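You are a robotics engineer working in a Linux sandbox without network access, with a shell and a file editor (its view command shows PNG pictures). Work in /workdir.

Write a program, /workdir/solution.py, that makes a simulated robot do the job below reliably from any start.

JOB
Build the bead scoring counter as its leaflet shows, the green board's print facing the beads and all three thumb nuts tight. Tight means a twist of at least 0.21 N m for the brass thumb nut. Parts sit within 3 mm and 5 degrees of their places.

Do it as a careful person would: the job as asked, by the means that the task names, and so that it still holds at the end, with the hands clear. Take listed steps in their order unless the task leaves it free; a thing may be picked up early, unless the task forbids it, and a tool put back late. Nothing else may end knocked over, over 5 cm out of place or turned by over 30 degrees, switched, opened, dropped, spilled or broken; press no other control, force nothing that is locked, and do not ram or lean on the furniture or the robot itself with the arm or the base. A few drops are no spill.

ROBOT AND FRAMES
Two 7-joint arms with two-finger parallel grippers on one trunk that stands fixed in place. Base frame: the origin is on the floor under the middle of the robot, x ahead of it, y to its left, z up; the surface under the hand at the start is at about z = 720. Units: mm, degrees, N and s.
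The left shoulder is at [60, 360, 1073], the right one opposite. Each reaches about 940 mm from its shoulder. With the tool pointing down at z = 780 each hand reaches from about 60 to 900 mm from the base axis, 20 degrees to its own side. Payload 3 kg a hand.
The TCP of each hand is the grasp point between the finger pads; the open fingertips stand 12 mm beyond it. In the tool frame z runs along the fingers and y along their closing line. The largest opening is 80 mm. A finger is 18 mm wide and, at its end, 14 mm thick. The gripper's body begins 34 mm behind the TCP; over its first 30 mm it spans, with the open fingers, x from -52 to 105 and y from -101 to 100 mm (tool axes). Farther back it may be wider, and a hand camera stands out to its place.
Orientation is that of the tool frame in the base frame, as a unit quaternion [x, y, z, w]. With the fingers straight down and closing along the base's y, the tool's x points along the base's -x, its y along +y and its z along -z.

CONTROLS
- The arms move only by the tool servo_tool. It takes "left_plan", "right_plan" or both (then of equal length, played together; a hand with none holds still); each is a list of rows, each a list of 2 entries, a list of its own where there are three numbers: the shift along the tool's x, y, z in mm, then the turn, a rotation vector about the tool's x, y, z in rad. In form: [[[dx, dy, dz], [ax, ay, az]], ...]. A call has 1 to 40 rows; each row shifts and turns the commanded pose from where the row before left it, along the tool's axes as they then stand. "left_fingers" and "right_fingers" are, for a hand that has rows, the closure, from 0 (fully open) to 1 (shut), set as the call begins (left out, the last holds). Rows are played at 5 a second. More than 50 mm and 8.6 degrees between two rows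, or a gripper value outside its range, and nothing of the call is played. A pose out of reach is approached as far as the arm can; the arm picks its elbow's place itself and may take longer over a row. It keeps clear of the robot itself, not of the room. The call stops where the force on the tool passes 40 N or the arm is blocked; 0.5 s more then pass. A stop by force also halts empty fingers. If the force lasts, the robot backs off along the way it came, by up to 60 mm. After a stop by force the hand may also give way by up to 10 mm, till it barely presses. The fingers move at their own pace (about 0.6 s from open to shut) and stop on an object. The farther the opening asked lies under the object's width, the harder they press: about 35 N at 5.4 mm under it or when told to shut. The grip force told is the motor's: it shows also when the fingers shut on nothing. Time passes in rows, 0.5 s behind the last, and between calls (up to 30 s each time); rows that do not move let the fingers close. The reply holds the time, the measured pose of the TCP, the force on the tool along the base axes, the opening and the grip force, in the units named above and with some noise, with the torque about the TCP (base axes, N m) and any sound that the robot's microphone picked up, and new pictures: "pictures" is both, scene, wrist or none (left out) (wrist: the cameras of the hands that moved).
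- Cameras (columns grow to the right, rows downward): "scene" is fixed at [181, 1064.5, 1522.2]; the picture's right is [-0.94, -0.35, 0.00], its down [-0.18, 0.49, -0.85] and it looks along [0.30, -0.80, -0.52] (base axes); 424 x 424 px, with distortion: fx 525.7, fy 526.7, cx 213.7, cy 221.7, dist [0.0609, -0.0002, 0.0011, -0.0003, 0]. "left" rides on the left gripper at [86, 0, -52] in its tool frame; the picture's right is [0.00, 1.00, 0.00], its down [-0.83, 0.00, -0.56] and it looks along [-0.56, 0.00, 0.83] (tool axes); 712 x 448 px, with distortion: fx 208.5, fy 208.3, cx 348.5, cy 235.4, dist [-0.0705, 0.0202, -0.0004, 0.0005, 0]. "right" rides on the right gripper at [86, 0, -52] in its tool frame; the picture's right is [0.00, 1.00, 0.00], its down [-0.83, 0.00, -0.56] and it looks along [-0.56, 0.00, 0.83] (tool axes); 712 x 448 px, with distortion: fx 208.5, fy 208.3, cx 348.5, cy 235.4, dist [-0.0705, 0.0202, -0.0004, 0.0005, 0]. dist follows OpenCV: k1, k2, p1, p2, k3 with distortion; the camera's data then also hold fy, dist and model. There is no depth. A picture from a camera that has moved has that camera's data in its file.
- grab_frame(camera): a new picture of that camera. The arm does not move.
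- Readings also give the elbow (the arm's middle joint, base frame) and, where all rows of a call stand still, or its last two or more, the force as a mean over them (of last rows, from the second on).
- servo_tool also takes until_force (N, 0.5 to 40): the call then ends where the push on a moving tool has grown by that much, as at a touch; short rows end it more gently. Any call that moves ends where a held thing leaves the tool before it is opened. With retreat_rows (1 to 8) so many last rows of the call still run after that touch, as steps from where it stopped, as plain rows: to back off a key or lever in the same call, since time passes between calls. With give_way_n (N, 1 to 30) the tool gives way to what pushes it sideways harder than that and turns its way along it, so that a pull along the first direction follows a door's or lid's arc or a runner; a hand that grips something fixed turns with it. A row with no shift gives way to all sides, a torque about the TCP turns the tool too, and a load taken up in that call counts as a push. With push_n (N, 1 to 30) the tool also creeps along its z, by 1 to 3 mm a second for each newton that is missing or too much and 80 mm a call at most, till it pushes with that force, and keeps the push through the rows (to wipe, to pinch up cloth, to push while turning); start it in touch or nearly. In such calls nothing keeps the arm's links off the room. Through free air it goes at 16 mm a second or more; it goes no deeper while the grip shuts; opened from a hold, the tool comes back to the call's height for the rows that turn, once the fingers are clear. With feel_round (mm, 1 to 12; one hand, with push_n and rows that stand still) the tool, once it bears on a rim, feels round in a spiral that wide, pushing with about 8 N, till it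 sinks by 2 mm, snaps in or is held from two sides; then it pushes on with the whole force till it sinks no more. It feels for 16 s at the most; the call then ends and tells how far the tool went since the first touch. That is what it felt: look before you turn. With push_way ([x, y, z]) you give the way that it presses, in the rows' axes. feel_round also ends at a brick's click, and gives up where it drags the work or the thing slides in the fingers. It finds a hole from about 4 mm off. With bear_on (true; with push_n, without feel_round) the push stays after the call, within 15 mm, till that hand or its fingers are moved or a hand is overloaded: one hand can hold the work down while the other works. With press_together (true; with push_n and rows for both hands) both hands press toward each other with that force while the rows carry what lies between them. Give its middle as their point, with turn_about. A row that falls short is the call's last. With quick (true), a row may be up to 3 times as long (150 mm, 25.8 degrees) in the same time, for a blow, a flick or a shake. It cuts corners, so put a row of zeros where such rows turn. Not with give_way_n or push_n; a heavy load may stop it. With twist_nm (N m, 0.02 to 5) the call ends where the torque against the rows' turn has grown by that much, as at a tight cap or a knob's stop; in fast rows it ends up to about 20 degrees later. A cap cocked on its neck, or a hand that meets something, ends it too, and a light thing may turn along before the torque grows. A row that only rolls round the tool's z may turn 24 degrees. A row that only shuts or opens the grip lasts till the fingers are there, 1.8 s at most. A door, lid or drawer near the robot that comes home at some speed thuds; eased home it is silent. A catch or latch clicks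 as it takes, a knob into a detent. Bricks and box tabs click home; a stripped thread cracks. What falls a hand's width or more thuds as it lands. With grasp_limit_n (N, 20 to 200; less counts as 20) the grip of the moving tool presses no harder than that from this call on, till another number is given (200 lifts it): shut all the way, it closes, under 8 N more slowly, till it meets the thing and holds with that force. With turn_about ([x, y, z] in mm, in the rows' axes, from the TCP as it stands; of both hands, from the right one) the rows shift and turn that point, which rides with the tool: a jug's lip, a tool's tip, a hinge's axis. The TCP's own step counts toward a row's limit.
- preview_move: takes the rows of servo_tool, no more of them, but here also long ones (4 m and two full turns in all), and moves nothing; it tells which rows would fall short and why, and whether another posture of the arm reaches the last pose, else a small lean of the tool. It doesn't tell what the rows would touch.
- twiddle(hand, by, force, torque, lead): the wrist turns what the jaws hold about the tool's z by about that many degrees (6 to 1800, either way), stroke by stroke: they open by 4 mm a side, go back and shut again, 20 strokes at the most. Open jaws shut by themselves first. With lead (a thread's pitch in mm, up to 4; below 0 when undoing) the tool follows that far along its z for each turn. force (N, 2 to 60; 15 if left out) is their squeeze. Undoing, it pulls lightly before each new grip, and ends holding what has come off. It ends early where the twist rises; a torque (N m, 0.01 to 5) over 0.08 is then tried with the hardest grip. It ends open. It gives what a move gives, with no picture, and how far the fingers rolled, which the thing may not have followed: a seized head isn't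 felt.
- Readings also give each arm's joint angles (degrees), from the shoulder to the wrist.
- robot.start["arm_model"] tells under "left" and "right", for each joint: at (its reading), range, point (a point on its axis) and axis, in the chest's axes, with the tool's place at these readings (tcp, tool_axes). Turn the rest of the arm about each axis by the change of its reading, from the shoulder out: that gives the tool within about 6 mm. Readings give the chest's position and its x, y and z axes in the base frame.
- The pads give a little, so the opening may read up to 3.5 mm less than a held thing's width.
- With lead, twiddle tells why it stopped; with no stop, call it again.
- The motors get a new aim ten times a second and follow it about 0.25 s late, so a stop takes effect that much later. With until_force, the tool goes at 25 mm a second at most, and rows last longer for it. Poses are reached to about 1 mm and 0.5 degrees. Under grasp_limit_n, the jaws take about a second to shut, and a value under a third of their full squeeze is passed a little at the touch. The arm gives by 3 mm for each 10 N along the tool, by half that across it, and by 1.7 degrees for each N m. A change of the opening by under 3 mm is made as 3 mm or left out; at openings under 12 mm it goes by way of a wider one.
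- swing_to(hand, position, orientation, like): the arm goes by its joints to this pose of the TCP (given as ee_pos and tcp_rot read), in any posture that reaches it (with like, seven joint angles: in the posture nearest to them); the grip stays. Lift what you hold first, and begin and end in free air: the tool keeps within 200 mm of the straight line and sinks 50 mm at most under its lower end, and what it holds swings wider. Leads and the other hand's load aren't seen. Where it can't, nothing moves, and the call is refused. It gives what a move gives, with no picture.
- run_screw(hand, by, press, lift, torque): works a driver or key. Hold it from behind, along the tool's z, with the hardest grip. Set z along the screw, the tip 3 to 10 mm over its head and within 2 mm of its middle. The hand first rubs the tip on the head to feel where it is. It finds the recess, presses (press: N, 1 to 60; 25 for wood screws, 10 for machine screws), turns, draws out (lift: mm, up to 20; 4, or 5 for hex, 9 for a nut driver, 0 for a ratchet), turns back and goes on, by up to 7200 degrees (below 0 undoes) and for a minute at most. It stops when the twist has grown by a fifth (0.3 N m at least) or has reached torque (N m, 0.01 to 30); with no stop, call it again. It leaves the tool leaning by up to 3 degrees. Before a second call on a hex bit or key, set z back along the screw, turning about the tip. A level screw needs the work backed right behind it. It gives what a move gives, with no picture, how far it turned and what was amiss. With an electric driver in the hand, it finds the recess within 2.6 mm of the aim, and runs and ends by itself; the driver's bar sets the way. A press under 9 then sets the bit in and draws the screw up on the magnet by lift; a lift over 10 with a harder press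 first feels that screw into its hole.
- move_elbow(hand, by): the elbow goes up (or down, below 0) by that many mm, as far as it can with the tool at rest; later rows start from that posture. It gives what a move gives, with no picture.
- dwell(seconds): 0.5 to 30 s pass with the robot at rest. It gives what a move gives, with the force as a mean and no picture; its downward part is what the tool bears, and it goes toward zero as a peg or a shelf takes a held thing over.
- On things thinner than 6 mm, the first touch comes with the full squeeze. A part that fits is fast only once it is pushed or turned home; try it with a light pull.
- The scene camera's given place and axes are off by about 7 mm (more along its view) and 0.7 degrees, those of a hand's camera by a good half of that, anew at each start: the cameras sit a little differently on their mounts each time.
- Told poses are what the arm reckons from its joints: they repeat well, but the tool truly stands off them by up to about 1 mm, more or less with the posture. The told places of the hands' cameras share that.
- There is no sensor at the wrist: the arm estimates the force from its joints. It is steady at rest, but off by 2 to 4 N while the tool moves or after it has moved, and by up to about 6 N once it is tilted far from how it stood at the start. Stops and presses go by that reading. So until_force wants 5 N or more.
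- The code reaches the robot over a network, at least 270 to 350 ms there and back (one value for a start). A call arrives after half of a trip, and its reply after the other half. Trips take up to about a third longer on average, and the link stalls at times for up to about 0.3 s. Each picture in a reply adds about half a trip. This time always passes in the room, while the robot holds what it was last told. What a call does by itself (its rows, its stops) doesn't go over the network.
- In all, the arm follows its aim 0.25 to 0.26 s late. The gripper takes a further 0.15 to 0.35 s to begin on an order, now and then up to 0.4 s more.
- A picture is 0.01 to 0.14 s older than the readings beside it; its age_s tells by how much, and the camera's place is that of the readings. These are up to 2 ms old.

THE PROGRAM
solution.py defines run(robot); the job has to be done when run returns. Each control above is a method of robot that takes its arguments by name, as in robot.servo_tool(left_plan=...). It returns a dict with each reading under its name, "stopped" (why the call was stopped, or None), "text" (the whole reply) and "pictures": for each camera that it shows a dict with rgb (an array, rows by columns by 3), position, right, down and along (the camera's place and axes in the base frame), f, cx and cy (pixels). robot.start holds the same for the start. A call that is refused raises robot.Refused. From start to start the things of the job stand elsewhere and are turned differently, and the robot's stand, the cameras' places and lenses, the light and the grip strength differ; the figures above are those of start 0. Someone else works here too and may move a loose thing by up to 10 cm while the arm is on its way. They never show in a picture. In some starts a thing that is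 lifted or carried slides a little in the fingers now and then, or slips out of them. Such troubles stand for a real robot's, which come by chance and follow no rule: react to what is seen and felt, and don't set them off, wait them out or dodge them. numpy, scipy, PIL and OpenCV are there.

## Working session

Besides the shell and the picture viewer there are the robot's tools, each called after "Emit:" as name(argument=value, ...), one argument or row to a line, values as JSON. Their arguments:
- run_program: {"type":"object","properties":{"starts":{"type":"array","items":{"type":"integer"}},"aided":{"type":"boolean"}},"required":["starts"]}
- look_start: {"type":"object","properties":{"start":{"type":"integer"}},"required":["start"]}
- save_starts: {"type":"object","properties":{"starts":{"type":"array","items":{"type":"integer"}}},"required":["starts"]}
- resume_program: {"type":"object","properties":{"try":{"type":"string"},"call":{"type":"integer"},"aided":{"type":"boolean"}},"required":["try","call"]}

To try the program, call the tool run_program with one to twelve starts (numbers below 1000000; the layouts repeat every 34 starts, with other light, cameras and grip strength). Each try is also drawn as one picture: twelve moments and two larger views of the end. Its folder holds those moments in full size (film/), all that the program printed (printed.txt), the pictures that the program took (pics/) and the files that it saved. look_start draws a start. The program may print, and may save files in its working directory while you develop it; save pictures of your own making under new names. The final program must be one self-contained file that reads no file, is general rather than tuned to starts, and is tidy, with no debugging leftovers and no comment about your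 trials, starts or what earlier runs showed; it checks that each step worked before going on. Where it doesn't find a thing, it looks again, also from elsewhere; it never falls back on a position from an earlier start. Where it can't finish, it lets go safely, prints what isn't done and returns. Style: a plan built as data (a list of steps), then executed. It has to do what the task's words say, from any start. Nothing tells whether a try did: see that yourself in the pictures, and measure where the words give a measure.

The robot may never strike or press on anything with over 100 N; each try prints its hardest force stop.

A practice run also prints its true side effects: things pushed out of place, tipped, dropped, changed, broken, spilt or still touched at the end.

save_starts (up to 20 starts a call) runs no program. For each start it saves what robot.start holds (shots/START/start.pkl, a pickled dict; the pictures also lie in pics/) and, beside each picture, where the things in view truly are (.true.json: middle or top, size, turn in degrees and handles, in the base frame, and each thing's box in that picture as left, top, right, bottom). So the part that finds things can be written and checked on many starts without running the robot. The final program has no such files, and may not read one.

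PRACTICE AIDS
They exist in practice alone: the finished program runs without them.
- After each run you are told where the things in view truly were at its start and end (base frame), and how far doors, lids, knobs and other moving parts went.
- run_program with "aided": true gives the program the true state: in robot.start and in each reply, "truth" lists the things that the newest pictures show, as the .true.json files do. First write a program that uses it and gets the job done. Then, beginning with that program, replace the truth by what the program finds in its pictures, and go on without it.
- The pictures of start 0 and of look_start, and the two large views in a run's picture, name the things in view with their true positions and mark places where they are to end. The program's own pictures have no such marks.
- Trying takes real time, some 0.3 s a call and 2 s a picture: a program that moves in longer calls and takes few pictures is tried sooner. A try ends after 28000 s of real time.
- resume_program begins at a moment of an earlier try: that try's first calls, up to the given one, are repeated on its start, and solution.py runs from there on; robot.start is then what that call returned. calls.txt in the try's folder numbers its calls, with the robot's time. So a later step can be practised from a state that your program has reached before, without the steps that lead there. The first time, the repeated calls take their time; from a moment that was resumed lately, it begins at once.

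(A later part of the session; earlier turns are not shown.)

```bash
cd /workdir && cat src/e_world.py src/g_plan.py
```

```text
@dataclass(eq=False)
class Loose:
    """A bead or a nut on the table."""
    kind: str
    place: np.ndarray


def inside(pose, points, half_x, half_y, x=0.0):
    local = (points - pose[0]) @ pose[1]
    return box(local[..., 0] - x, local[..., 1], half_x, half_y)


def level(place, z):
    return np.r_[place[:2], z]


class World:
    """What is known of the table. Poses are (place, axes)."""

    def __init__(self):
        self.base = self.bar = self.board = self.stand = self.leaflet = None
        self.loose, self.clutter, self.bare = [], np.zeros((0, 3)), np.zeros((0, 3))
        self.stacks, self.nuts_on = [0, 0, 0], [False, False, False]
        self.board_in = self.bar_on = self.frame_out = False

    def changed(self, **state):
        """The same table in another state, to plan ahead."""
        other = copy.copy(self)
        vars(other).update(state)
        return other

    def of_kind(self, kind):
        return [item for item in self.loose if item.kind == kind]

    def rod(self, index, z):
        return level(self.base[0] + self.base[1] @ HOLES[index], z)

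    def seated_board(self):
        return self.base[0] + self.base[1] @ [GROOVE, 0, BOARD_TOP - BASE_TOP], self.base[1]

    def seated_bar(self):
        return self.rod(1, SHOULDER + BAR_HEIGHT), self.base[1]

    def leaning_leaflet(self):
        return self.leaflet[0], self.leaflet[1] @ turn([0, 1, 0], 32)

    def bead_columns(self):
        return [self.rod(k, BASE_TOP) + np.r_[circle(19), circle(19, BEAD_HEIGHT * count + 1)]
                for k, count in enumerate(self.stacks) if count and not self.frame_out]

    def screens(self):
        """Tall things that hide the table behind them."""
        boxes = [(self.seated_board() if self.board_in else self.board, [-3, -82, -160], [3, 82, 3]),
                 (self.bar_on and self.seated_bar(), [-30, -96, -15], [30, 96, 15]),
                 (self.leaflet and self.leaning_leaflet(), [0, -212, 0], [1, 212, 315])]
        return [pose[0] + corners(low, high) @ pose[1].T for pose, low, high in boxes if pose] + self.bead_columns()

    def taken(self, points, margin):
        """Which points lie on the jig, the bar, the board's stand or the leaflet."""
        zones = [(self.base, 43.5, 116, 0), (None if self.bar_on else self.bar, 29, 95, 0), (self.stand, 22, 92, 0),
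                 (self.leaflet, 150, 210, 150)]
        return np.any([inside(pose, points, x + margin, y + margin, middle)
                       for pose, x, y, middle in zones if pose], 0)

    def note_clutter(self, views):
        """Whatever else is large on the table is kept clear of, up to the height of the board."""
        tones, grid = mosaic(views, AREA, TABLE + 15, 4.0)
        top = table_top(tones)
        solid = ndimage.binary_closing(grey_in(tones) & top & ~self.taken(grid, 12), np.ones((9, 9)))
        solid = ndimage.binary_opening(solid, np.ones((15, 15)))
        core = ndimage.binary_erosion(solid, iterations=4)
        rim, wall = (grid[mask & ~ndimage.binary_erosion(mask)][::2] for mask in (solid, core))
        self.clutter = np.concatenate([rim] + [wall + [0, 0, z] for z in range(15, 160, 20)])
        self.bare = grid[::5, ::5][ndimage.binary_erosion(top & ~solid, iterations=15)[::5, ::5]]

    def obstacles(self, *but):
        """Points on everything that the arms must keep clear of, but for some parts or rods."""
        parts = [self.clutter, block(self.base, [-43.5, -116, -8], [43.5, 116, -8])]
        if not self.frame_out:
            parts.append(block(self.base, [-29, -95, 0], [29, 95, 0]))
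            for k, count in enumerate(self.stacks):
                parts += [self.rod(k, z) + circle(4 if z < SHOULDER else 2.5, 0, 4)
                          for z in np.arange(TIP, BASE_TOP, -10) if k not in but]
                parts += [self.rod(k, BASE_TOP + 10 * n) + circle(18, 0, 12) for n in range(1, 2 * count + 1)]
        parts += [item.place + circle(15 if item.kind == "nut" else 18, z, 16)
                  for item in self.loose if item not in but for z in (0, -8 if item.kind == "nut" else 8)]
        board = self.seated_board() if self.board_in else self.board
        if board and "board" not in but:
            parts.append(block(board, [0, -80, -150], [0, 80, 0]))
        if self.stand:
            parts.append(block(self.stand, [-22, -92, 0], [22, 92, 0]))
        bar = self.seated_bar() if self.bar_on else self.bar
        if bar and "bar" not in but:
            parts.append(block(bar, [-29, -95, -BAR_HEIGHT], [29, 95, 0], 14))
        if self.leaflet:
            parts.append(block(self.leaning_leaflet(), [-3, -214, 0], [-3, 214, 315], 12))
        return np.concatenate(parts)


AMPLE, ENOUGH, LEAST = 20.0, 8.0, 3.0        # room round the arm, in mm
PITCHES = (0, -10, 10, -20, -30, 20, -40, -50, -5, 5, -15, 15, -25, -35, -45)
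YAWS = np.arange(0, 360, 10)
FACING = np.array([0, 180, 10, -10, 170, 190, 20, -20, 160, 200, 30, -30, 150, 210, 40, -40, 140, 220])


@dataclass
class Carry:
    """A way to move a part: the hand, its poses at both ends, and the least room at either."""
    hand: object = None
    pick: tuple = None
    put: tuple = None
    room: float = -99.0
    worth: float = -99.0


def grasp_height(pitch):
    """The height of the TCP over the table at which the fingertips just clear it."""
    return 2 + 12 * np.cos(np.radians(pitch)) + 9 * abs(np.sin(np.radians(pitch)))


def entry_tilt(end, lean=4):
    """How the board is turned to meet its groove with the corner at one end first."""
    return -10 * end, lean, 0


def roomiest(hand, places, tools, gap, obstacles, costs=0.0):
    """Of some poses, the one with the most room less its cost: that pose and its room."""
    places = np.broadcast_to(places, (len(tools), 3))
    rooms = np.minimum(hand.arm.room(places, np.array(tools), gap, obstacles), AMPLE)
    best = np.argmax(rooms - costs)
    return (places[best].copy(), tools[best]), rooms[best]


def at_rod(world, index, kind):
    """The poses in which a hand leaves a bead or a nut on a rod."""
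    obstacles = world.obstacles(index)

    @functools.cache
    def put(hand, pitch):
        if kind == "nut" and pitch:
            return None, -99.0
        if kind == "nut":
            return roomiest(hand, world.rod(index, TIP + 10), [tool_axes(yaw) for yaw in FACING], 40, obstacles,
                            0.2 * np.arange(len(FACING)))
        return roomiest(hand, world.rod(index, SHOULDER - 11 + grasp_height(pitch)),
                        [tool_axes(yaw, pitch) for yaw in FACING], 44, obstacles, 0.2 * np.arange(len(FACING)))
    return put


def at_spot(world, item, spot):
    """The poses in which a hand sets a bead or a nut down on the table."""
    obstacles = world.obstacles(item)

    def put(hand, pitch):
        return roomiest(hand, level(spot, TABLE + grasp_height(pitch)), [tool_axes(yaw, pitch) for yaw in YAWS],
                        GRIPS[item.kind].opening, obstacles, 0.01 * np.abs((YAWS + 180) % 360 - 180))
    return put


def plan_carry(world, item, put, hands):
    """The best way to take a bead or a nut to where put says, with the tool leaning alike at both ends."""
    best, obstacles = Carry(), world.obstacles(item)
    for pitch in PITCHES:
        for rank, hand in enumerate(hands):
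            cost = 0.1 * abs(pitch) + rank
            end, end_room = put(hand, pitch) if AMPLE - cost > best.worth else (None, -99.0)
            if end_room - cost > best.worth:
                swing = np.abs((YAWS - lean_and_yaw(end[1])[1] + 180) % 360 - 180)
                start, room = roomiest(hand, level(item.place, TABLE + grasp_height(pitch)),
                                       [tool_axes(yaw, pitch) for yaw in YAWS], GRIPS[item.kind].opening, obstacles,
                                       0.01 * swing)
                if min(room, end_room) - cost > best.worth:
                    best = Carry(hand, start, end, min(room, end_room), min(room, end_room) - cost)
    return best


def free_spot(world, item, side=0):
    """An open place on the table in front of the jig, near its middle; with side, toward that hand."""
    spots = world.bare[(world.bare[:, 0] < world.base[0][0] - 100) & (world.bare[:, 0] > 380)]
    apart = KDTree(world.obstacles(item)[:, :2]).query(spots[:, :2])[0]
    return spots[np.argmax(np.minimum(apart, 55) - 0.08 * np.linalg.norm(spots[:, :2] - [480, 100 * side], axis=1))]


def best_carry(world, items, put, hands):
    """Of parts of one kind, the one that is best taken to where put says: the way and the part."""
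    best = Carry(), items[0]
    for item in items:
        if best[0].worth < AMPLE:
            best = max(best, (plan_carry(world, item, put, hands), item), key=lambda entry: entry[0].worth)
    return best


def plan_shift(world, item, hands):
    """The best way to take a bead or a nut to an open place."""
    side = hands[0].arm.side if len(hands) == 1 else 0
    return plan_carry(world, item, at_spot(world, item, free_spot(world, item, side)), hands)


def best_shift(world, items, teams):
    """The part that one of the teams of hands can best take to an open place: the way and the part.

    Where that is a close thing because of a neighbour, it is the neighbour."""
    def best(world, items):
        return max(((plan_shift(world, item, hands), item) for item in items for hands in teams),
                   key=lambda entry: entry[0].worth)

    carry, item = best(world, items)
    for other in world.loose if carry.room < ENOUGH else ():
        if other not in items and np.linalg.norm(other.place - item.place) < 75:
            without = world.changed(loose=[rest for rest in world.loose if rest is not other])
            first = best(world, [other])
            if min(first[0].room, best(without, [item])[0].room) > max(LEAST, carry.room + 2):
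                return first
    return carry, item


def plan_board(world, hand, reverse):
    """The best pose in which to take the board by its top, so that the fingers come between two rods, and its room."""
    (seat, seat_axes), own = world.seated_board(), hand.arm.side * PITCH / 2
    axes, way = frame(yaw_of(world.board[1])), -1 if reverse else 1
    options = list(itertools.product((2, -2, -5, -8), (own, -own), (90, -90)))
    spare = hand.arm.solve(np.array([seat + seat_axes @ [15, way * y, 25] for _, y, _ in options]),
                           np.array([seat_axes @ turn(entry_tilt(way * np.sign(y)), 1) @ tool_axes(way * yaw)
                                     for _, y, yaw in options]))[1]
    return roomiest(hand, [world.board[0] + UP + y * axes[:, 1] for _, y, _ in options],
                    [axes @ turn([0, 1, 0], lean) @ tool_axes(yaw) for lean, _, yaw in options], GRIPS["board"].opening,
                    world.obstacles("board"), 0.3 * np.arange(len(options)) + 2 * np.maximum(12 - spare, 0))


def plan_bar(world, hands):
    """The best way to take the bar by its middle and put it on the rods."""
    best, obstacles = Carry(), world.obstacles("bar")
    for (rank, hand), pitch in itertools.product(enumerate(hands), (0, -10, 10, -20, -30)):
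        start, room = roomiest(hand, level(world.bar[0], TABLE + grasp_height(pitch)),
                               [world.bar[1] @ tool_axes(yaw, pitch) for yaw in (90, -90)], GRIPS["bar"].opening, obstacles)
        end, end_room = roomiest(hand, world.rod(1, SHOULDER + grasp_height(pitch)),
                                 [world.base[1] @ tool_axes(yaw, pitch) for yaw in (90, -90)], 70,
                                 world.obstacles("bar", "board", 1))
        worth = min(room, end_room) - 0.3 * abs(pitch) - rank
        if worth > best.worth:
            best = Carry(hand, start, end, min(room, end_room), worth)
    return best
```

```bash
cd /workdir && sed -n 1,260p src/h_job.py
```

```text
PARTS = {"white": 4, "yellow": 4, "red": 4, "black": 3, "nut": 3}
HOME_ROD = {"white": 0, "yellow": 1, "red": 2}
# Where each hand looks from: x, y toward its own side, height over the table, yaw to that side, pitch.
SURVEY = [(500, 220, 300, 0, -15), (730, 220, 280, 0, -10), (690, 100, 270, 60, 0), (690, 100, 270, -60, 0),
          (690, 100, 270, -130, 0), (600, 0, 265, -20, 20), (540, 30, 280, 0, -15)]
SECOND_SURVEY = [(450, 330, 300, -40, 0), (450, 0, 270, 0, -25), (730, 150, 270, -170, 0), (730, 330, 270, -150, 0)]
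# Offsets that are tried in turn where a part lands beside its seat.
SEARCH = [(0, 0), (1, 0), (-1, 0), (0.5, 0.9), (-0.5, -0.9), (-0.5, 0.9), (0.5, -0.9), (2, 0), (-2, 0),
          (1.5, 0.9), (-1.5, -0.9), (-1.5, 0.9), (1.5, -0.9), (0, 1.8), (0, -1.8)]
IN_PADS = np.array([0.3, 3, 1.5, 4, 0, 0.2])        # how a part can lie between the pads, its x across them
BOARD_TRAVEL = TIP + BOARD_HEIGHT + 15
THREAD = 0.8                                        # mm a turn
TWIST = 0.4                                         # N m: the 0.21 asked for, and a reserve for the reading's error
NUT_SQUEEZE = 33                                    # N: with this grip the fingers slip round a nut at about 0.55 N m


def square(centre, reach):
    return centre[0] - reach, centre[0] + reach, centre[1] - reach, centre[1] + reach


class Job:
    """The steps of the job. Each one can be begun again after a Trouble."""

    def __init__(self, robot):
        self.robot, self.world = robot, World()
        self.hands = [Hand(robot, name) for name in SIDE]
        self.calibrated = self.retrying = False

    # Looking

    def other(self, hand):
        return next(other for other in self.hands if other is not hand)

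    def holder(self, kind):
        return next((hand for hand in self.hands if hand.load and hand.load.kind == kind), None)

    def free_hands(self):
        return [hand for hand in self.hands if not hand.load]

    def use(self, hand):
        """Gives this hand the table to itself."""
        self.hands = [hand, self.other(hand)]
        if not self.hands[1].load:
            self.hands[1].park()
        return hand

    def look_round(self, places):
        views = []
        for hand in self.free_hands():
            side, own = self.use(hand).arm.side, []
            for x, y, z, yaw, pitch in places:
                own.append(hand.view(*hand.route(np.array([x, side * y, TABLE + z]), tool_axes(side * yaw, pitch)),
                                     opening=80, step=48))
            if not self.calibrated:
                hand.mount = calibrate(own)
            views += own
        self.calibrated = True
        return views

    def front_pose(self, hand):
        """Where a hand's camera faces the frame and the other hand has room to work there."""
        axes = self.world.base[1] @ frame(-35 * hand.arm.side)
        return level(self.world.base[0], TABLE + 215) - 245 * axes[:, 0], axes @ tool_axes(0, 12)

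    def front_view(self, hand):
        return hand.view(*hand.route(*self.front_pose(hand)), opening=80, step=40)

    def unscreened(self, views):
        return [view.past(self.world.screens()) for view in views]

    def note_rounds(self, views, area=AREA):
        """Brings the beads and nuts in an area up to date."""
        world, views = self.world, self.unscreened(views)
        unseen = list(world.loose)
        for kind, place, share in find_rounds(views, area):
            known = [item for item in unseen if np.linalg.norm(item.place[:2] - place[:2]) < 15]
            if known:
                unseen.remove(known[0])
                if np.linalg.norm(known[0].place[:2] - place[:2]) > 4 and share > 0.6:
                    known[0].kind, known[0].place = kind, place
            elif share > 0.55 and not world.taken(place, 0):
                world.loose.append(Loose(kind, place))
        for item in unseen:
            face = level(item.place, TABLE + 15) + circle(10)
            near = [view for view in steepest(views, item.place, 3) if view.shows(view.project(face)).all()]
            if (near and area[0] < item.place[0] < area[1] and area[2] < item.place[1] < area[3]
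                    and strangeness(tone_at(near, face)) < 0.2 and not judge_round(near, item.place)):
                world.loose.remove(item)

    def note_board(self, board):
        self.world.board = level(board[0], BOARD_TOP), board[1]
        if not inside(self.world.base, board[0], 43.5, 116):
            self.world.stand = level(board[0], TABLE + 20), frame(yaw_of(board[1]))

    def survey(self):
        world, views = self.world, self.look_round(SURVEY)
        if self.retrying:
            views += self.look_round(SECOND_SURVEY)
        world.base, board = find_base(views), find_board(views)
        if not (world.base and board):
            raise Trouble("the frame or the board is not to be seen")
        self.note_board(board)
        world.bar, world.leaflet = find_bar(self.unscreened(views)), find_leaflet(self.unscreened(views), world.base)
        if not (world.bar and world.leaflet):
            raise Trouble("the bar or the leaflet is not to be seen")
        world.note_clutter(self.unscreened(views))
        self.note_rounds(views)
        if any(len(world.of_kind(kind)) < count for kind, count in PARTS.items()):
            self.note_rounds(self.look_round(SECOND_SURVEY))

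    def search(self, kind):
        """The beads or nuts of a kind; where none is known, they are looked for."""
        for places in (SURVEY, SECOND_SURVEY):
            if not self.world.of_kind(kind):
                self.note_rounds(self.look_round(places))
        if not self.world.of_kind(kind):
            raise Trouble(f"no {kind} is to be seen")
        return self.world.of_kind(kind)

    # Moving parts on the table

    def pick(self, item, carry):
        """Takes a bead or a nut."""
        world, hand, kind = self.world, self.use(carry.hand), item.kind
        (place, tool), opening = carry.pick, GRIPS[kind].opening
        view = hand.view(*hand.route(level(place, TRAVEL), tool), opening=opening, step=48)
        self.note_rounds([view], square(place, 140))
        place, obstacles = level(item.place, place[2]), world.obstacles(item)
        if item not in world.loose or roomiest(hand, place, [tool], opening, obstacles)[1] < min(carry.room - 2, ENOUGH):
            raise Trouble("things have been moved")
        room = hand.arm.room(place[None], tool[None], opening, obstacles, hand.reading("joint angles")[2])[0]
        hand.lift_elbow(3 if room < AMPLE else DRIFT)
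        found = judge_round([hand.view((place + 55 * UP, tool))], place)
        if not found:
            world.loose.remove(item)
            raise Trouble("it is not there")
        item.kind, item.place = found[:2]
        if item.kind != kind or np.linalg.norm(item.place[:2] - place[:2]) > max(4, carry.room / 2):
            raise Trouble("it is not as it seemed")
        hand.descend(level(item.place, place[2]), tool)
        hand.grip(kind)
        hand.carry(kind, (level(hand.pose[0], item.place[2]), frame(lean_and_yaw(tool)[1] + 90)))
        world.loose.remove(item)
        return hand

    def set_down(self, hand, place, tool):
        """Lowers what the hand holds till it stands, and lets go."""
        world, kind = self.world, hand.load.kind
        hand.move(*hand.route(level(place, BOARD_TRAVEL if kind == "board" else TRAVEL), tool), step=30)
        hand.move((place + 25 * UP, tool), step=20)
        hand.move((place - UP, tool), step=2, until_force=6)
        part = hand.part
        hand.release(GRIPS[kind].opening)
        if kind == "bar":
            world.bar = level(part[0], TABLE + BAR_HEIGHT), frame(yaw_of(part[1]))
        elif kind in PARTS:
            world.loose.append(Loose(kind, level(part[0], TABLE + (NUT_HEIGHT if kind == "nut" else BEAD_HEIGHT / 2))))
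        self.note_rounds([hand.view(hand.rise())], square(place, 60))

    def awkward(self):
        """The beads and nuts that no hand could take once the parts before them are on the frame."""
        later = {False: self.world.changed(stacks=[4, 4, 4]),
                 True: self.world.changed(stacks=[5, 5, 5], board_in=True, bar_on=True)}
        return [item for item in self.world.loose for world in [later[item.kind == "nut"]]
                if plan_carry(world, item, at_rod(world, HOME_ROD.get(item.kind, 1), item.kind), self.hands).room < ENOUGH
                and plan_shift(world, item, self.hands).room < ENOUGH]

    def clear_awkward(self):
        self.bring_into_open(self.awkward())

    def bring_into_open(self, items):
        """Sets parts down in front of the jig; for those behind the rods, one hand holds the frame away."""
        world = self.world
        while items:
            holder, hands = self.holder("frame"), self.free_hands()
            carry, item = best_shift(world, items, [hands])
            if carry.room < ENOUGH and not holder and not world.board_in:
                freed = best_shift(world.changed(frame_out=True), items, [[hand] for hand in hands])[0]
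                if freed.room > max(LEAST, carry.room + 2):
                    self.take_frame(self.other(freed.hand))
                    continue
            if carry.room >= LEAST:
                self.set_down(self.pick(item, carry), *carry.put)
                items = [other for other in items if other is not item and other in world.loose]
            elif holder:
                self.return_frame(holder)
            else:
                break
        if self.holder("frame"):
            self.return_frame(self.holder("frame"))

    def take_frame(self, hand):
        world, opening = self.world, GRIPS["frame"].opening
        tools = [tool_axes(yaw, pitch) for pitch in (0, -10, -20) for yaw in (0, 180, 90, 270)]
        (place, tool), room = roomiest(self.use(hand), world.rod(1, SHOULDER + 1), tools, opening,
                                       world.obstacles(0, 1, 2), 0.3 * np.arange(len(tools)))
        if room < LEAST:
            raise Trouble("the frame is out of reach")
        base = self.sight_tips(hand.view(*hand.route(level(place, TIP + 20), tool), opening=opening, step=40))
        hand.descend(level(base[0], place[2]), tool)
        hand.grip("frame")
        hand.carry("frame", world.base)
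        world.frame_out = True
        hand.move(hand.rise(place[2] + 20), step=2)
        hand.move(hand.rise(), (np.array([430, 330 * hand.arm.side, TRAVEL]), tool), step=20)

    def return_frame(self, hand):
        world, (place, tool) = self.world, hand.load.origin
        self.use(hand).move((level(place, TRAVEL), tool), step=20)
        for x, y in SEARCH[:7]:
            hand.part = sight_hanging_frame(hand.view((place + 25 * UP, tool), step=10), hand.part)
            hand.ease_in((world.base[0] + [x, y, 0], world.base[1]), (29, 95, -20), [
                ((-3, -3, 17), (-1.4, 4.5, 0)), ((-3, -3, 9), (-1.4, 4.5, 0)), ((2, 2, 9), (-1.4, 4.5, 0)),
                ((1.5, 1.5, 9), (0, 0, 0)), ((0, 0, -3), (0, 0, 0))])
            if hand.part[0][2] < BASE_TOP + 4:
                break
            hand.move(hand.rise(place[2] + 25), step=4)
        else:
            raise Trouble("the frame does not go back into the jig")
        hand.release(GRIPS["frame"].opening)
        world.frame_out = False
        world.base = fit([hand.view(hand.rise(TIP + 20))], BASE, *world.base, [1, 1, 0, 0, 0, 0.3])[:2]

    # Putting parts on the rods

    def sight_tips(self, view):
        """The pose of the frame that the tips of its rods show."""
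        place, axes, share = fit([view], TIPS, *self.world.base, [1.5, 1.5, 0.7, 0, 0, 0.2], (5, 3, 1.5, 1.2))
        return (place, axes) if share > 0.35 else self.world.base

    def put_over_tips(self, hand, shape, hover, index, top, slack, stride):
        """Lowers a held part over the tips till its origin is at the height top, or within slack of it."""
        hand.move(*hand.route(level(hover[0], TRAVEL), hover[1]), step=25 if shape is BAR else 40)
        for x, y in SEARCH:
            view = hand.view(hover, step=20)
            *held, share = fit([view], shape, *hand.part, IN_PADS, (6, 4, 2, 1.2))
            if share < 0.35:
                raise Trouble("it has turned in the fingers")
            hand.part = held
            base = self.sight_tips(view.past([held[0] + body @ held[1].T for body in shape.bodies]))
            axes = frame(yaw_of(held[1]))
            if shape is BAR:
                axes = base[1] @ frame(180 * (held[1][:, 0] @ base[1][:, 0] < 0))
            elif degrees_between(axes, held[1]) < 4:
                axes = held[1]
            place, tool = hand.pose_for((level(base[0] + base[1] @ HOLES[index], top) + [stride * x, stride * y, 0], axes))
            hand.move((level(place, hover[0][2] - 4), tool), rest=1, step=15)
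            hand.move((place, tool), step=3, until_force=6)
            if hand.pose[0][2] < place[2] + slack:
                return
            hand.move(hand.rise(hover[0][2]), step=8)
        raise Trouble("it does not go over the tip")

    def fetch(self, kind, index):
        """Takes a bead or a nut for a rod. Gives the hand and a pose over that rod."""
        world = self.world
        if self.holder("frame"):
            self.return_frame(self.holder("frame"))
```

```bash
cd /workdir && sed -n 260,500p src/h_job.py; cat src/z_run.py
```

```text
            self.return_frame(self.holder("frame"))
        carry, item = best_carry(world, self.search(kind), at_rod(world, index, kind), self.hands)
        if carry.room < ENOUGH:
            self.bring_into_open([item])
            carry, item = best_carry(world, self.search(kind), at_rod(world, index, kind), self.hands)
        if carry.room < LEAST:
            raise Trouble(f"no hand gets at the {kind}")
        return self.pick(item, carry), (level(carry.put[0], carry.pick[0][2] + TIP + 10 - TABLE), carry.put[1])

    def shows_bead(self, hand, colour, index, number, back):
        """Looks whether the beads on a rod reach up to this one."""
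        top = self.world.rod(index, BASE_TOP + BEAD_HEIGHT * (number - 0.5))
        view = hand.view(*hand.route(level(top - [back, 0, 0], TRAVEL), tool_axes()), step=48)
        return bead_evidence(view, top, colour)

    def thread_bead(self, colour, index, number):
        hand, hover = self.fetch(colour, index)
        self.put_over_tips(hand, BEAD, hover, index, SHOULDER - 1, 5, 1.8)
        hand.release(44)
        self.shows_bead(hand, colour, index, number, 90)
        self.world.stacks[index] = number

    # The board

    def take_board(self):
        world = self.world
        world.board = world.board or find_board(self.look_round(SURVEY))
        if not world.board:
            raise Trouble("the board is not to be seen")
        hand = self.use(min(self.hands, key=lambda hand: np.linalg.norm(hand.arm.points[0] - world.board[0])))
        axes = frame(yaw_of(world.board[1]))
        view = hand.view(*hand.route(level(world.board[0] - 150 * axes[:, 0], TRAVEL), axes @ tool_axes(0, 10)),
                         opening=80, step=48).past(world.bead_columns())
        *board, share = fit_board(view, world.board, [4, 4, 0.3, 0, 1, 2])
        if share < 0.3:
            world.board = None
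            raise Trouble("the board is not where it was")
        self.note_board(board)
        board, blank, axes = world.board, shows_blank(view, board), frame(yaw_of(board[1]))
        (place, tool), room = plan_board(world, hand, blank)
        if room < LEAST:
            raise Trouble("the board is out of reach")
        hand.lift_elbow(DRIFT)
        hand.move(*hand.route(place - 50 * tool[:, 2], tool), opening=GRIPS["board"].opening, step=40)
        hand.descend(place, tool)
        hand.grip("board")
        up, along = -tool[:, 2], axes[:, 1] * (-1 if blank else 1)
        offset = board[0] - hand.pose[0]
        hand.carry("board", (hand.pose[0] + up * (offset @ up) + along * (offset @ along),
                             np.c_[np.cross(along, up), along, up]))
        world.board = None
        hand.move((place + 25 * up, tool), step=3)
        return hand

    def place_board(self):
        world, goal = self.world, self.world.seated_board()
        hand = self.use(self.holder("board") or self.take_board())
        watcher, (place, tool) = self.other(hand), hand.pose_for(goal)
        behind = (block(hand.part, [0, -BOARD_HALF, 0], [0, BOARD_HALF, 0]) - goal[0]) @ goal[1][:, 0]
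        free = behind.min() > 5 and degrees_between(hand.part[1], goal[1]) < 40
        hand.move(*hand.route(place + 30 * UP + 10 * goal[1][:, 0], tool, TIP + 25 if free else BOARD_TRAVEL), step=15)
        view = self.front_view(watcher)
        for offset in (0, -1.5, 1.5, 0, -3, 3):
            hand.part = self.sight_board(view, hand.part, 0.3)
            if self.seat_board(hand, offset) and self.sight_board(watcher.view(), hand.part, 0.3)[0][2] < BOARD_TOP + 4:
                break
            hand.move(hand.rise(place[2] + 30), step=4)
            view = watcher.view()
        else:
            raise Trouble("the board does not go into the groove")
        hand.release(20)
        hand.move(hand.rise(), step=15)
        world.board = self.sight_board(watcher.view(), goal, 2)
        watcher.park()
        if world.board[0][2] > BOARD_TOP + 4:
            raise Trouble("the board is not down in its groove")
        world.board_in = True

    def seat_board(self, hand, offset):
        """Feels for the groove with a corner of the board, then swings the rest in. Tells whether it went down."""
        place, axes = self.world.seated_board()
        end = np.sign((hand.pose[0] - hand.part[0]) @ axes[:, 1])
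        rim, corner = level(place + offset * axes[:, 0], BASE_TOP + BOARD_HEIGHT), (0, end * BOARD_HALF, -BOARD_HEIGHT)
        inward, leaning, upright = -28 * end, entry_tilt(end), entry_tilt(end, 0)

        def tool_at(x, z, tilt):
            return hand.pose_for(eased((rim, axes), corner, (x, inward, z), tilt))

        def lower(x, tilt):
            """Gives the height over the rim at which the corner comes to rest."""
            hand.move(tool_at(x, -6, tilt), step=0.8, until_force=7)
            return hand.pose[0][2] - tool_at(x, 0, tilt)[0][2]

        hand.move(tool_at(3, 9, leaning), tool_at(-2.5, 4, leaning), step=4, angle=2)
        touch = lower(-2.5, leaning)
        if touch > -4:
            rim = rim + touch * UP
            hand.ease_in((rim, axes), corner, [((-2.5, inward, -1), leaning), ((6, inward, -1), leaning),
                                               ((1.5, inward, -1.5), upright)])
            if lower(0.5, upright) > -3.5:
                return False
        hand.ease_in((rim, axes), corner, [((0, inward, -5), upright), ((0, 2 * end, -4), (-3 * end, 0, 0)),
                                           ((0, 2 * end, -4), (0, 0, 0)), ((0, 0, -19), (0, -1.7, 0))])
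        return hand.part[0][2] < BOARD_TOP + 5

    def sight_board(self, view, expected, lean):
        """The pose of the board over the frame, where it may lean by so many degrees."""
        *board, share = fit_board(view.past(self.world.bead_columns()), expected, [lean, 5, 3, 3, lean / 2, 0])
        if share < 0.25:
            raise Trouble("the board is not to be seen at the frame")
        return board

    # The bar

    def take_bar(self):
        """Gives the hand and a pose in front of the tips."""
        world, opening = self.world, GRIPS["bar"].opening
        world.bar = world.bar or find_bar(self.unscreened(self.look_round(SURVEY)))
        if not world.bar:
            raise Trouble("the bar is not to be seen")
        carry = plan_bar(world, self.hands)
        if carry.room < LEAST:
            raise Trouble("no hand gets at the bar")
        hand, (place, tool) = self.use(carry.hand), carry.pick
        self.sight_bar(hand.view(*hand.route(level(place, TRAVEL), tool), opening=opening, step=48))
        hand.lift_elbow()
        self.sight_bar(hand.view((place + 70 * UP, tool)))
        across = (yaw_of(world.bar[1]) - lean_and_yaw(tool)[1]) % 180 - 90
        hand.descend(level(world.bar[0], place[2]), frame(across) @ tool)
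        hand.grip("bar")
        hand.carry("bar", (level(hand.pose[0], world.bar[0][2]), frame(lean_and_yaw(hand.pose[1])[1] + 90)))
        world.bar = None
        return hand, (level(carry.put[0] - 60 * world.base[1][:, 0], place[2] + TIP + 10 - TABLE), carry.put[1])

    def sight_bar(self, view):
        world = self.world
        *bar, share = fit(self.unscreened([view]), BAR, *world.bar, SLIDE_AND_TURN, (6, 4, 2, 1.2))
        world.bar = bar if share > 0.55 else None
        if not world.bar:
            raise Trouble("the bar has been moved")

    def place_bar(self):
        hand, hover = self.take_bar()
        self.put_over_tips(hand, BAR, hover, 1, SHOULDER + BAR_HEIGHT - 3, 6, 0.9)
        hand.release(68)
        self.world.bar_on = True
        hand.view(hand.rise(), step=15)

    # The nuts

    def place_nut(self, index):
        if not self.world.nuts_on[index]:
            hand, hover = self.fetch("nut", index)
            self.put_over_tips(hand, NUT, hover, index, TIP + 2, 6, 0.9)
            hand.load, self.world.nuts_on[index] = None, True
            self.screw(hand)
            hand.release(40)
        self.tighten_nut(index)

    def screw(self, hand):
        """Turns the nut as far as the wrist goes. Tells whether it has shown signs of holding back."""
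        gap, degrees = hand.gap, hand.roll_left(1)
        return hand.roll(degrees, THREAD * degrees / 360, twist_nm=TWIST) or abs(hand.gap - gap) > 0.35

    def tighten_nut(self, index):
        world = self.world
        put = at_rod(world, index, "nut")
        hand = self.use(max(self.hands, key=lambda hand: min(put(hand, 0)[1], ENOUGH)))
        (place, tool), low, holding_back = put(hand, 0)[0], SHOULDER + BAR_HEIGHT + grasp_height(0), False
        top = self.sight_nut(hand, index, (level(place, TIP + 40), tool))
        hand.descend(level(top, low), tool)
        for _ in range(18):
            if hand.gap > 35 or hand.roll_left(1) < 100:
                if hand.gap < 35:
                    hand.release(40)
                hand.roll(-hand.roll_left(-1), hand.aim[0][2] - low)
                hand.grip("nut", NUT_SQUEEZE)
            if holding_back and self.holds_fast(hand):
                hand.release(40)
                hand.view(hand.rise(TIP + 40), step=10)
                return
            holding_back = self.screw(hand)
        raise Trouble("the nut does not draw tight")

    def sight_nut(self, hand, index, pose):
        """The middle of the top of the nut on a rod."""
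        for shift in ([0, 0, 0], [-20, 0, 25]):
            view = hand.view(*hand.route(pose[0] + shift, pose[1], TIP + 40), opening=40, step=20)
            top, _, share = best_fit([view], NUT, [self.world.rod(index, TIP + z) for z in (-2, 1, 4)], np.eye(3),
                                     [1.5, 1.5, 1.5, 0, 0, 0])
            if share > 0.35:
                return top
        self.world.nuts_on[index] = False
        raise Trouble("the nut is not on the rod")

    def holds_fast(self, hand):
        """Turns on in steps. A tight nut stays behind, and its knurls work the fingers open and shut again."""
        worked = 0
        for step in range(8):
            gap = hand.gap
            hand.roll(12)
            worked += abs(hand.gap - gap) * (abs(hand.gap - gap) > 0.15)
            if worked > 2 or (step >= 3 and worked < 0.5):
                break
        return worked > 2

    # The end, and what follows a Trouble

    def finish(self):
        spare = {hand: hand.arm.solve(*(part[None] for part in self.front_pose(hand)))[1][0] for hand in self.hands}
        hand = self.use(max(spare, key=spare.get))
        self.front_view(hand)
        hand.park()

    def recover(self):
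        """Takes the hands up, lays back small parts and looks for what has fallen."""
        for hand in self.hands:
            hand.withdraw()
        for hand in self.hands:
            if hand.load and hand.load.kind not in ("board", "frame"):
                self.set_down(hand, *hand.load.origin)
        for hand in list(self.hands):
            lost, hand.lost = hand.lost, None
            if lost in PARTS:
                self.note_rounds(self.look_round(SURVEY))

    def give_up(self):
        """Puts back what the hands hold and takes them away."""
        for hand in list(self.hands):
            with contextlib.suppress(Trouble):
                hand.withdraw()
                if hand.load:
                    self.set_down(hand, *hand.load.origin)
                hand.park()


@dataclass
class Step:
    name: str
    action: object
    arguments: tuple = ()
    tries: int = 6


RODS = ("left", "middle", "right")
PLAN = [
    Step("find the parts", Job.survey, tries=3),
    Step("bring awkward parts into the open", Job.clear_awkward),
    *[Step(f"{colour} bead {number} on the {RODS[index]} rod", Job.thread_bead, (colour, index, number))
      for colour, index in HOME_ROD.items() for number in (1, 2, 3, 4)],
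    *[Step(f"black bead on the {rod} rod", Job.thread_bead, ("black", index, 5)) for index, rod in enumerate(RODS)],
    Step("bring awkward nuts into the open", Job.clear_awkward),
    Step("board in the groove", Job.place_board, tries=3),
    Step("bar on the rods", Job.place_bar, tries=4),
    *[Step(f"nut tight on the {rod} rod", Job.place_nut, (index,), 4) for index, rod in enumerate(RODS)],
    Step("check the counter", Job.finish, tries=2),
]


def attempt(job, step):
    for number in range(step.tries):
        try:
            job.retrying = number > 0
            if job.retrying:
                job.recover()
            step.action(job, *step.arguments)
            return True
        except Trouble as trouble:
            print(f"{step.name}: {trouble}")
    return False


def run(robot):
    job = Job(robot)
    for number, step in enumerate(PLAN):
        if not attempt(job, step):
            job.give_up()
            print("Not done:", "; ".join(rest.name for rest in PLAN[number:]))
            return
    print("The counter is built.")
```

```bash
cd /workdir && cat src/a_camera.py src/b_shapes.py
```

```text
import contextlib
import copy
import functools
import itertools
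from dataclasses import dataclass

import cv2
import numpy as np
from scipy import ndimage
from scipy.optimize import least_squares
from scipy.spatial import ConvexHull, KDTree
from scipy.spatial.transform import Rotation

TABLE = 720.0
AREA = (220, 1010, -600, 460)         # the part of the table that is searched: x0, x1, y0, y1


def turn(axis, degrees):
    return Rotation.from_rotvec(np.radians(degrees) * np.asarray(axis, float)).as_matrix()


def unit(v):
    return v / np.linalg.norm(v, axis=-1, keepdims=True)


def tool_pose(reply, hand):
    return (np.array(reply[hand + "_ee_pos"], float),
            Rotation.from_quat(reply[hand + "_tcp_rot"]).as_matrix())


def table_tone(rgb):
    """Lightness, redness and yellowness of each pixel, relative to the bare wooden table near it."""
    r, g, b = np.log(rgb + 8).transpose(2, 0, 1)
    tone = np.dstack([(r + g) / 2, r - g, g - b])
    wood = (r > 4.2) & (r - g > 0.1) & (r - g < 0.5) & (g - b > 0.15) & (g - b < 0.8)
    usual = np.median(tone[120:][wood[120:]], 0) if wood[120:].any() else np.median(tone, (0, 1))
    near = usual
    for slack in ([0.7, 0.1, 0.2], [0.4, 0.06, 0.12]):
        bare = (np.abs(tone - near) < slack).all(2).astype(np.float32)
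        small = cv2.resize(np.dstack([(tone - usual) * bare[..., None], bare]), None, fx=0.125, fy=0.125,
                           interpolation=cv2.INTER_AREA)
        small = cv2.resize(cv2.GaussianBlur(small, None, 3), tone.shape[1::-1])
        near = usual + small[..., :3] / (small[..., 3:] + 0.02)
    return (tone - near).astype(np.float32)


class View:
    """A picture of a hand camera, with the pose of the camera and of the tool."""

    def __init__(self, reply, hand, mount=np.zeros(6)):
        data = reply["pictures"][hand]
        self.hand = hand
        self.rgb = np.asarray(data["rgb"], np.float32)
        self.tone = table_tone(self.rgb)
        self.tcp, self.tool = tool_pose(reply, hand)
        self.gap = reply[hand + "_finger_gap"]
        self.focal = np.array([data["f"], data.get("fy", data["f"])])
        self.centre = np.array([data["cx"], data["cy"]])
        self.dist = np.array(data.get("dist", np.zeros(5)), float)
        self.told = (np.array(data["position"], float),
                     np.array([data["right"], data["down"], data["along"]], float).T)
        self.remount(mount)
        self.open = np.zeros(self.rgb.shape[:2], np.uint8)
        self.open[2:-2, 2:-2] = 1
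        half = self.gap / 2
        pad = corners([-9.5, half, -6.5], [9.5, half + 15, 9.5])
        link = np.r_[corners([-10, half + 7, -6], [10, half + 16, -6]),
                     corners([-14, half + 18, -34], [14, half + 48, -34])]
        palm = corners([-25, -160, -60], [25, 160, -26])
        self.cover([self.tcp + part @ self.tool.T for part in (pad, link, pad * [1, -1, 1], link * [1, -1, 1], palm)])

    def remount(self, mount):
        """Corrects the told camera pose by a shift (mm) and a turn (degrees) in its own axes."""
        place, axes = self.told
        self.place = place + axes @ mount[:3]
        self.axes = axes @ turn(mount[3:], 1)

    def cover(self, bodies):
        self.open = self.open.copy()
        for body in bodies:
            if ((body - self.place) @ self.axes[:, 2]).max() > 1:
                cv2.fillPoly(self.open, [np.round(self.project(silhouette(self, body)[:, 0])).astype(np.int32)], 0)

    def past(self, bodies):
        """This view without what the convex bodies cover."""
        other = copy.copy(self)
        other.cover(bodies)
        return other

    def shows(self, pixels):
        """Which pixels lie in the picture and are not covered."""
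        return self.sample(pixels, self.open, cv2.INTER_NEAREST) > 0

    def project(self, points):
        q = (np.asarray(points) - self.place) @ self.axes
        depth = np.maximum(q[..., 2], 1e-3)
        x, y = np.clip(q[..., 0] / depth, -4, 4), np.clip(q[..., 1] / depth, -4, 4)
        k1, k2, p1, p2, k3 = self.dist
        r = x * x + y * y
        g = 1 + r * (k1 + r * (k2 + r * k3))
        return self.centre + self.focal * np.stack([x * g + 2 * p1 * x * y + p2 * (r + 2 * x * x),
                                                    y * g + 2 * p2 * x * y + p1 * (r + 2 * y * y)], -1)

    def ray(self, pixels):
        pixels = np.asarray(pixels, float)
        matrix = np.eye(3)
        matrix[[0, 1], [0, 1]], matrix[:2, 2] = self.focal, self.centre
        flat = cv2.undistortPointsIter(pixels.reshape(-1, 1, 2), matrix, self.dist, None, None,
                                       (3, 50, 1e-9)).reshape(-1, 2)
        return unit(np.c_[flat, np.ones(len(flat))] @ self.axes.T).reshape(pixels.shape[:-1] + (3,))

    def on_level(self, pixels, z):
        d = self.ray(pixels)
        return self.place + d * ((z - self.place[2]) / d[..., 2])[..., None]

    def sample(self, pixels, image=None, how=cv2.INTER_LINEAR):
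        pixels = np.asarray(pixels, np.float32)
        grid = pixels if pixels.ndim == 3 else pixels.reshape(-1, 1, 2)
        image = self.rgb if image is None else image
        return cv2.remap(image, grid, None, how).reshape(pixels.shape[:-1] + image.shape[2:])


def corners(low, high):
    return np.array(list(itertools.product(*zip(low, high))), float)


def circle(radius, z=0.0, count=36):
    angle = np.linspace(0, 2 * np.pi, count + 1)
    return np.c_[radius * np.cos(angle), radius * np.sin(angle), np.full(count + 1, float(z))]


def chain(points):
    return np.stack([points[:-1], points[1:]], 1)


def silhouette(view, points, step=4.0):
    """The outline of the convex body that the points span, in pieces of about step pixels."""
    q = (points - view.place) @ view.axes
    flat = (q[:, :2] / np.maximum(q[:, 2:], 1)).astype(np.float32)
    order = cv2.convexHull(flat, returnPoints=False).ravel()
    order = np.r_[order, order[0]]
    run = np.r_[0, np.cumsum(np.linalg.norm(np.diff(flat[order], axis=0), axis=1))]
    at = np.linspace(0, run[-1], int(np.clip(run[-1] * view.focal[0] / step, 16, 200)))
    return chain(np.stack([np.interp(at, run, column) for column in points[order].T], 1))


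def level_grid(area, z, step):
    x, y = np.meshgrid(np.arange(area[0], area[1], step), np.arange(area[2], area[3], step), indexing="ij")
    return np.stack([x, y, np.full(x.shape, float(z))], -1)


def match_features(views):
    """Pairs of rays (in camera axes) that show the same spot of the table in two views."""
    sift, grid, found = cv2.SIFT_create(1500, contrastThreshold=0.012), level_grid(AREA, TABLE + 5, 1.25), []
    for view in views:
        grey = view.sample(view.project(grid), view.rgb.mean(2), cv2.INTER_CUBIC)
        keys, codes = sift.detectAndCompute(np.clip(grey, 0, 255).astype(np.uint8), None)
        spots = grid[0, 0] + 1.25 * np.array([(k.pt[1], k.pt[0], 0) for k in keys])
        found.append((spots, unit(spots - view.place) @ view.axes, codes))
    pairs = []
    for i, j in itertools.combinations(range(len(views)), 2):
        if np.linalg.norm(views[i].place - views[j].place) < 40:
            continue
        for best, second in cv2.BFMatcher().knnMatch(found[i][2], found[j][2], k=2):
            a, b = best.queryIdx, best.trainIdx
            if best.distance < 0.75 * second.distance and np.linalg.norm(found[i][0][a] - found[j][0][b]) < 25:
                pairs.append((i, j, found[i][1][a], found[j][1][b]))
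    return [np.array(column) for column in zip(*pairs)]


def strokes(start, end, count):
    """A straight edge cut into short pieces: an array of [piece, end, xyz]."""
    return chain(np.linspace(start, end, count + 1))


def find_edges(view, image, pieces, reach, signed=False):
    """The strongest step along each piece within reach (pixels) of it: pixels, normals and strengths.

    With signed, only a rise from the piece's left to its right counts."""
    ends, middle = view.project(pieces), view.project(pieces.mean(1))
    along = unit(ends[:, 1] - ends[:, 0] + 1e-9)
    normal = along[:, ::-1] * [-1, 1]
    offsets = np.arange(-reach - 1, reach + 1.01, 0.25)
    line = middle[:, None] + offsets[:, None] * normal[:, None]
    profiles = [np.atleast_3d(view.sample(line + k * along[:, None], image)) for k in (-1, 0, 1)]
    across = 4 * ndimage.gaussian_filter1d(sum(profiles) / 3, 2.5, axis=1, order=1, mode="nearest")
    aslant = ndimage.gaussian_filter1d((profiles[2] - profiles[0]) / 2, 2.5, axis=1, mode="nearest")
    step = np.maximum(across.mean(2), 0) if signed else np.linalg.norm(across, axis=2)
    clean = np.maximum(step - 1.3 * np.linalg.norm(aslant, axis=2), 0)
    rows = np.arange(len(pieces))
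    best = 4 + (clean * np.exp(-0.4 * (offsets / reach) ** 2))[:, 4:-4].argmax(1)
    for _ in range(3):
        best = best + np.argmax([step[rows, best + k] for k in (-1, 0, 1)], 0) - 1
    before, peak, after = (step[rows, best + k] for k in (-1, 0, 1))
    shift = offsets[best] + 0.125 * np.clip((after - before) / np.maximum(2 * peak - before - after, 1e-6), -2, 2)
    return middle + shift[:, None] * normal, normal, clean[rows, best]


def pad_edges(view):
    """The outer, lower and far edges of the fingers' dark pads."""
    half = view.gap / 2
    one = np.concatenate([strokes([9, half + 9.15, -4], [9, half + 9.15, 7], 4),
                          strokes([9, half + 7, 8.85], [9, half + 1, 8.85], 3),
                          strokes([-9, half + 1, -5.8], [-9, half + 6, -5.8], 2)])
    return view.tcp + np.concatenate([one, (one * [1, -1, 1])[:, ::-1]]) @ view.tool.T


def calibrate(views):
    """How the camera truly sits on the hand, from spots seen twice and from the finger pads."""
    first, second, rays_a, rays_b = match_features(views)
    view, bright = views[0], np.max([v.rgb for v in views], 0)

    def misfit(mount, pads=None):
        for v in views:
            v.remount(mount)
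        places, axes = np.array([v.place for v in views]), np.array([v.axes for v in views])
        a, b = np.einsum("nij,nj->ni", axes[first], rays_a), np.einsum("nij,nj->ni", axes[second], rays_b)
        base = unit(places[second] - places[first])
        skew = (np.cross(a, b) * base).sum(1) / np.sqrt((np.cross(a, base) ** 2 + np.cross(b, base) ** 2).sum(1))
        terms = [skew * view.focal[0], mount[:3] / 10]
        if pads is not None:
            terms += [((view.project(pad_edges(view).mean(1)) - pads[0]) * pads[1]).sum(1)] * 8
        return np.concatenate(terms)

    mount = least_squares(misfit, np.zeros(6), loss="cauchy", f_scale=0.3).x
    for reach in (5, 2):
        misfit(mount)
        pads = find_edges(view, bright, pad_edges(view), reach, True)
        mount = least_squares(misfit, mount, args=(pads,), loss="soft_l1" if reach > 2 else "cauchy", f_scale=0.3).x
    misfit(mount)
    return mount


class Shape:
    """A part as a camera sees it: convex bodies, further edges, and the image that shows them best."""

    def __init__(self, bodies, lines=(), image=lambda view: view.rgb):
        self.bodies, self.lines, self.image = bodies, list(lines), image

    def edges(self, view, place, axes):
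        """The part's visible edges in its own frame."""
        outlines = [(silhouette(view, place + body @ axes.T) - place) @ axes for body in self.bodies]
        pieces = np.concatenate(self.lines + outlines)
        return pieces[view.shows(view.project(place + pieces.mean(1) @ axes.T))]


def fit(views, shape, place, axes, slack, reaches=(4, 2, 1.2)):
    """Moves a shape till its edges lie on those in the views.

    slack tells how far it may shift along and turn about its own axes (mm, degrees).
    Gives the pose and the share of the edges that the pictures bear out."""
    slack = np.maximum(np.asarray(slack, float), 1e-3)
    place, axes, move = np.asarray(place, float), np.asarray(axes, float), np.zeros(6)
    images = [shape.image(view) for view in views]

    def pose(move):
        return place + axes @ move[:3], axes @ turn(move[3:], 1)

    def misfit(move):
        p, r = pose(move)
        return np.concatenate([((view.project(p + points @ r.T) - pixels) * normals).sum(1)
                               for view, points, pixels, normals, _ in seen])

    for reach in (*reaches, None):
        p, r = pose(move)
        seen = []
        for view, image in zip(views, images):
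            pieces = shape.edges(view, p, r)
            if len(pieces) > 5:
                seen.append((view, pieces.mean(1), *find_edges(view, image, p + pieces @ r.T, reach or 3)))
        if not seen:
            return p, r, 0.0
        trust = np.clip(np.concatenate([entry[-1] for entry in seen]) / 4, 0, 1) ** 2
        start, error = move, misfit(move)
        if reach is None:
            return p, r, float(np.mean((np.abs(error) < 0.8) * trust))
        slope = np.stack([(misfit(move + 0.05 * d) - error) / 0.05 for d in np.eye(6)], 1)
        for width in np.geomspace(reach, max(reach / 4, 0.5), 8):
            weight = trust / (1 + ((error + slope @ (move - start)) / width) ** 2) ** 2 / (1.5 * width) ** 2
            normal = slope.T @ (weight[:, None] * slope) + np.diag(slack ** -2)
            move = start - np.linalg.solve(normal, slope.T @ (weight * error) + start / slack ** 2)


def best_fit(views, shape, places, axes, slack, reaches=(4, 2, 1.2)):
    return max((fit(views, shape, place, axes, slack, reaches) for place in places), key=lambda result: result[2])


def frame(yaw):
    return turn([0, 0, 1], yaw)


def yaw_of(axes):
    return np.degrees(np.arctan2(axes[1, 0], axes[0, 0]))


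def rectangle(half_x, half_y, z=0.0, x=0.0, step=8):
    ring = np.array([(1, 1), (-1, 1), (-1, -1), (1, -1), (1, 1)]) * [half_x, half_y] + [x, 0]
    return np.concatenate([strokes([*a, z], [*b, z], max(1, int(np.linalg.norm(b - a) / step)))
                           for a, b in zip(ring, ring[1:])])


def greenness(view):
    """0 to 100: how much each pixel looks like the dark green board."""
    light, red, yellow = cv2.GaussianBlur(view.tone, None, 0.7).transpose(2, 0, 1)
    return (100 * np.clip((-red - 0.05) / 0.2, 0, 1) * np.clip((-light - 0.45) / 0.9, 0, 1)
            * np.clip((yellow + 0.7) / 0.3, 0, 1))


# Sizes in mm. The base, the bar and the board have their x across and their y along their length;
# the origin of each is the middle of its top. A nut's origin is the middle of its top, a bead's its centre.
PITCH, BASE_TOP, SHOULDER, TIP, GROOVE = 62.0, TABLE + 20, TABLE + 165, TABLE + 195, 23.3
BEAD_HEIGHT, NUT_HEIGHT, BAR_HEIGHT, BOARD_HEIGHT, BOARD_HALF = 20.0, 14.0, 14.0, 159.0, 80.0
BOARD_TOP = TABLE + 163.5           # in its stand as in the groove
HOLES = np.array([[0, PITCH, 0], [0, 0, 0], [0, -PITCH, 0]])
BEAD = Shape([np.concatenate([circle(11.2 + 6.9 * np.cos(a), side * (1 + 9 * np.sin(a)))
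                              for a in np.linspace(0, np.pi / 2, 6) for side in (1, -1)])],
             [chain(circle(5.0, 8.8, 8))])
NUT = Shape([np.r_[circle(14.8), circle(14.8, -8.8)]], [chain(circle(3.1, 0, 8))])
BAR = Shape([corners([-29, -95, -BAR_HEIGHT], [29, 95, 0])], [chain(circle(3.3, 0, 10)) + hole for hole in HOLES])
JIG = Shape([], [rectangle(43.5, 116, -8)])
FRAME = Shape([], [rectangle(29, 95), rectangle(2.2, 80.2, 0, GROOVE)]
              + [chain(circle(4.5, 0, 10)) + hole - [GROOVE, 0, 0] for hole in HOLES])
BASE = Shape([], JIG.lines + FRAME.lines)
TIPS = Shape([np.r_[circle(2.5, TIP - BASE_TOP), circle(2.5, SHOULDER - BASE_TOP)] + hole for hole in HOLES])
BOARD = Shape([corners([-2, -BOARD_HALF, -BOARD_HEIGHT + 12], [2, BOARD_HALF, 0])])
GREEN_BOARD = Shape(BOARD.bodies, image=greenness)
SLIDE = np.array([8, 8, 0, 0, 0, 0])
SLIDE_AND_TURN = np.array([8, 8, 0, 0, 0, 3])
```

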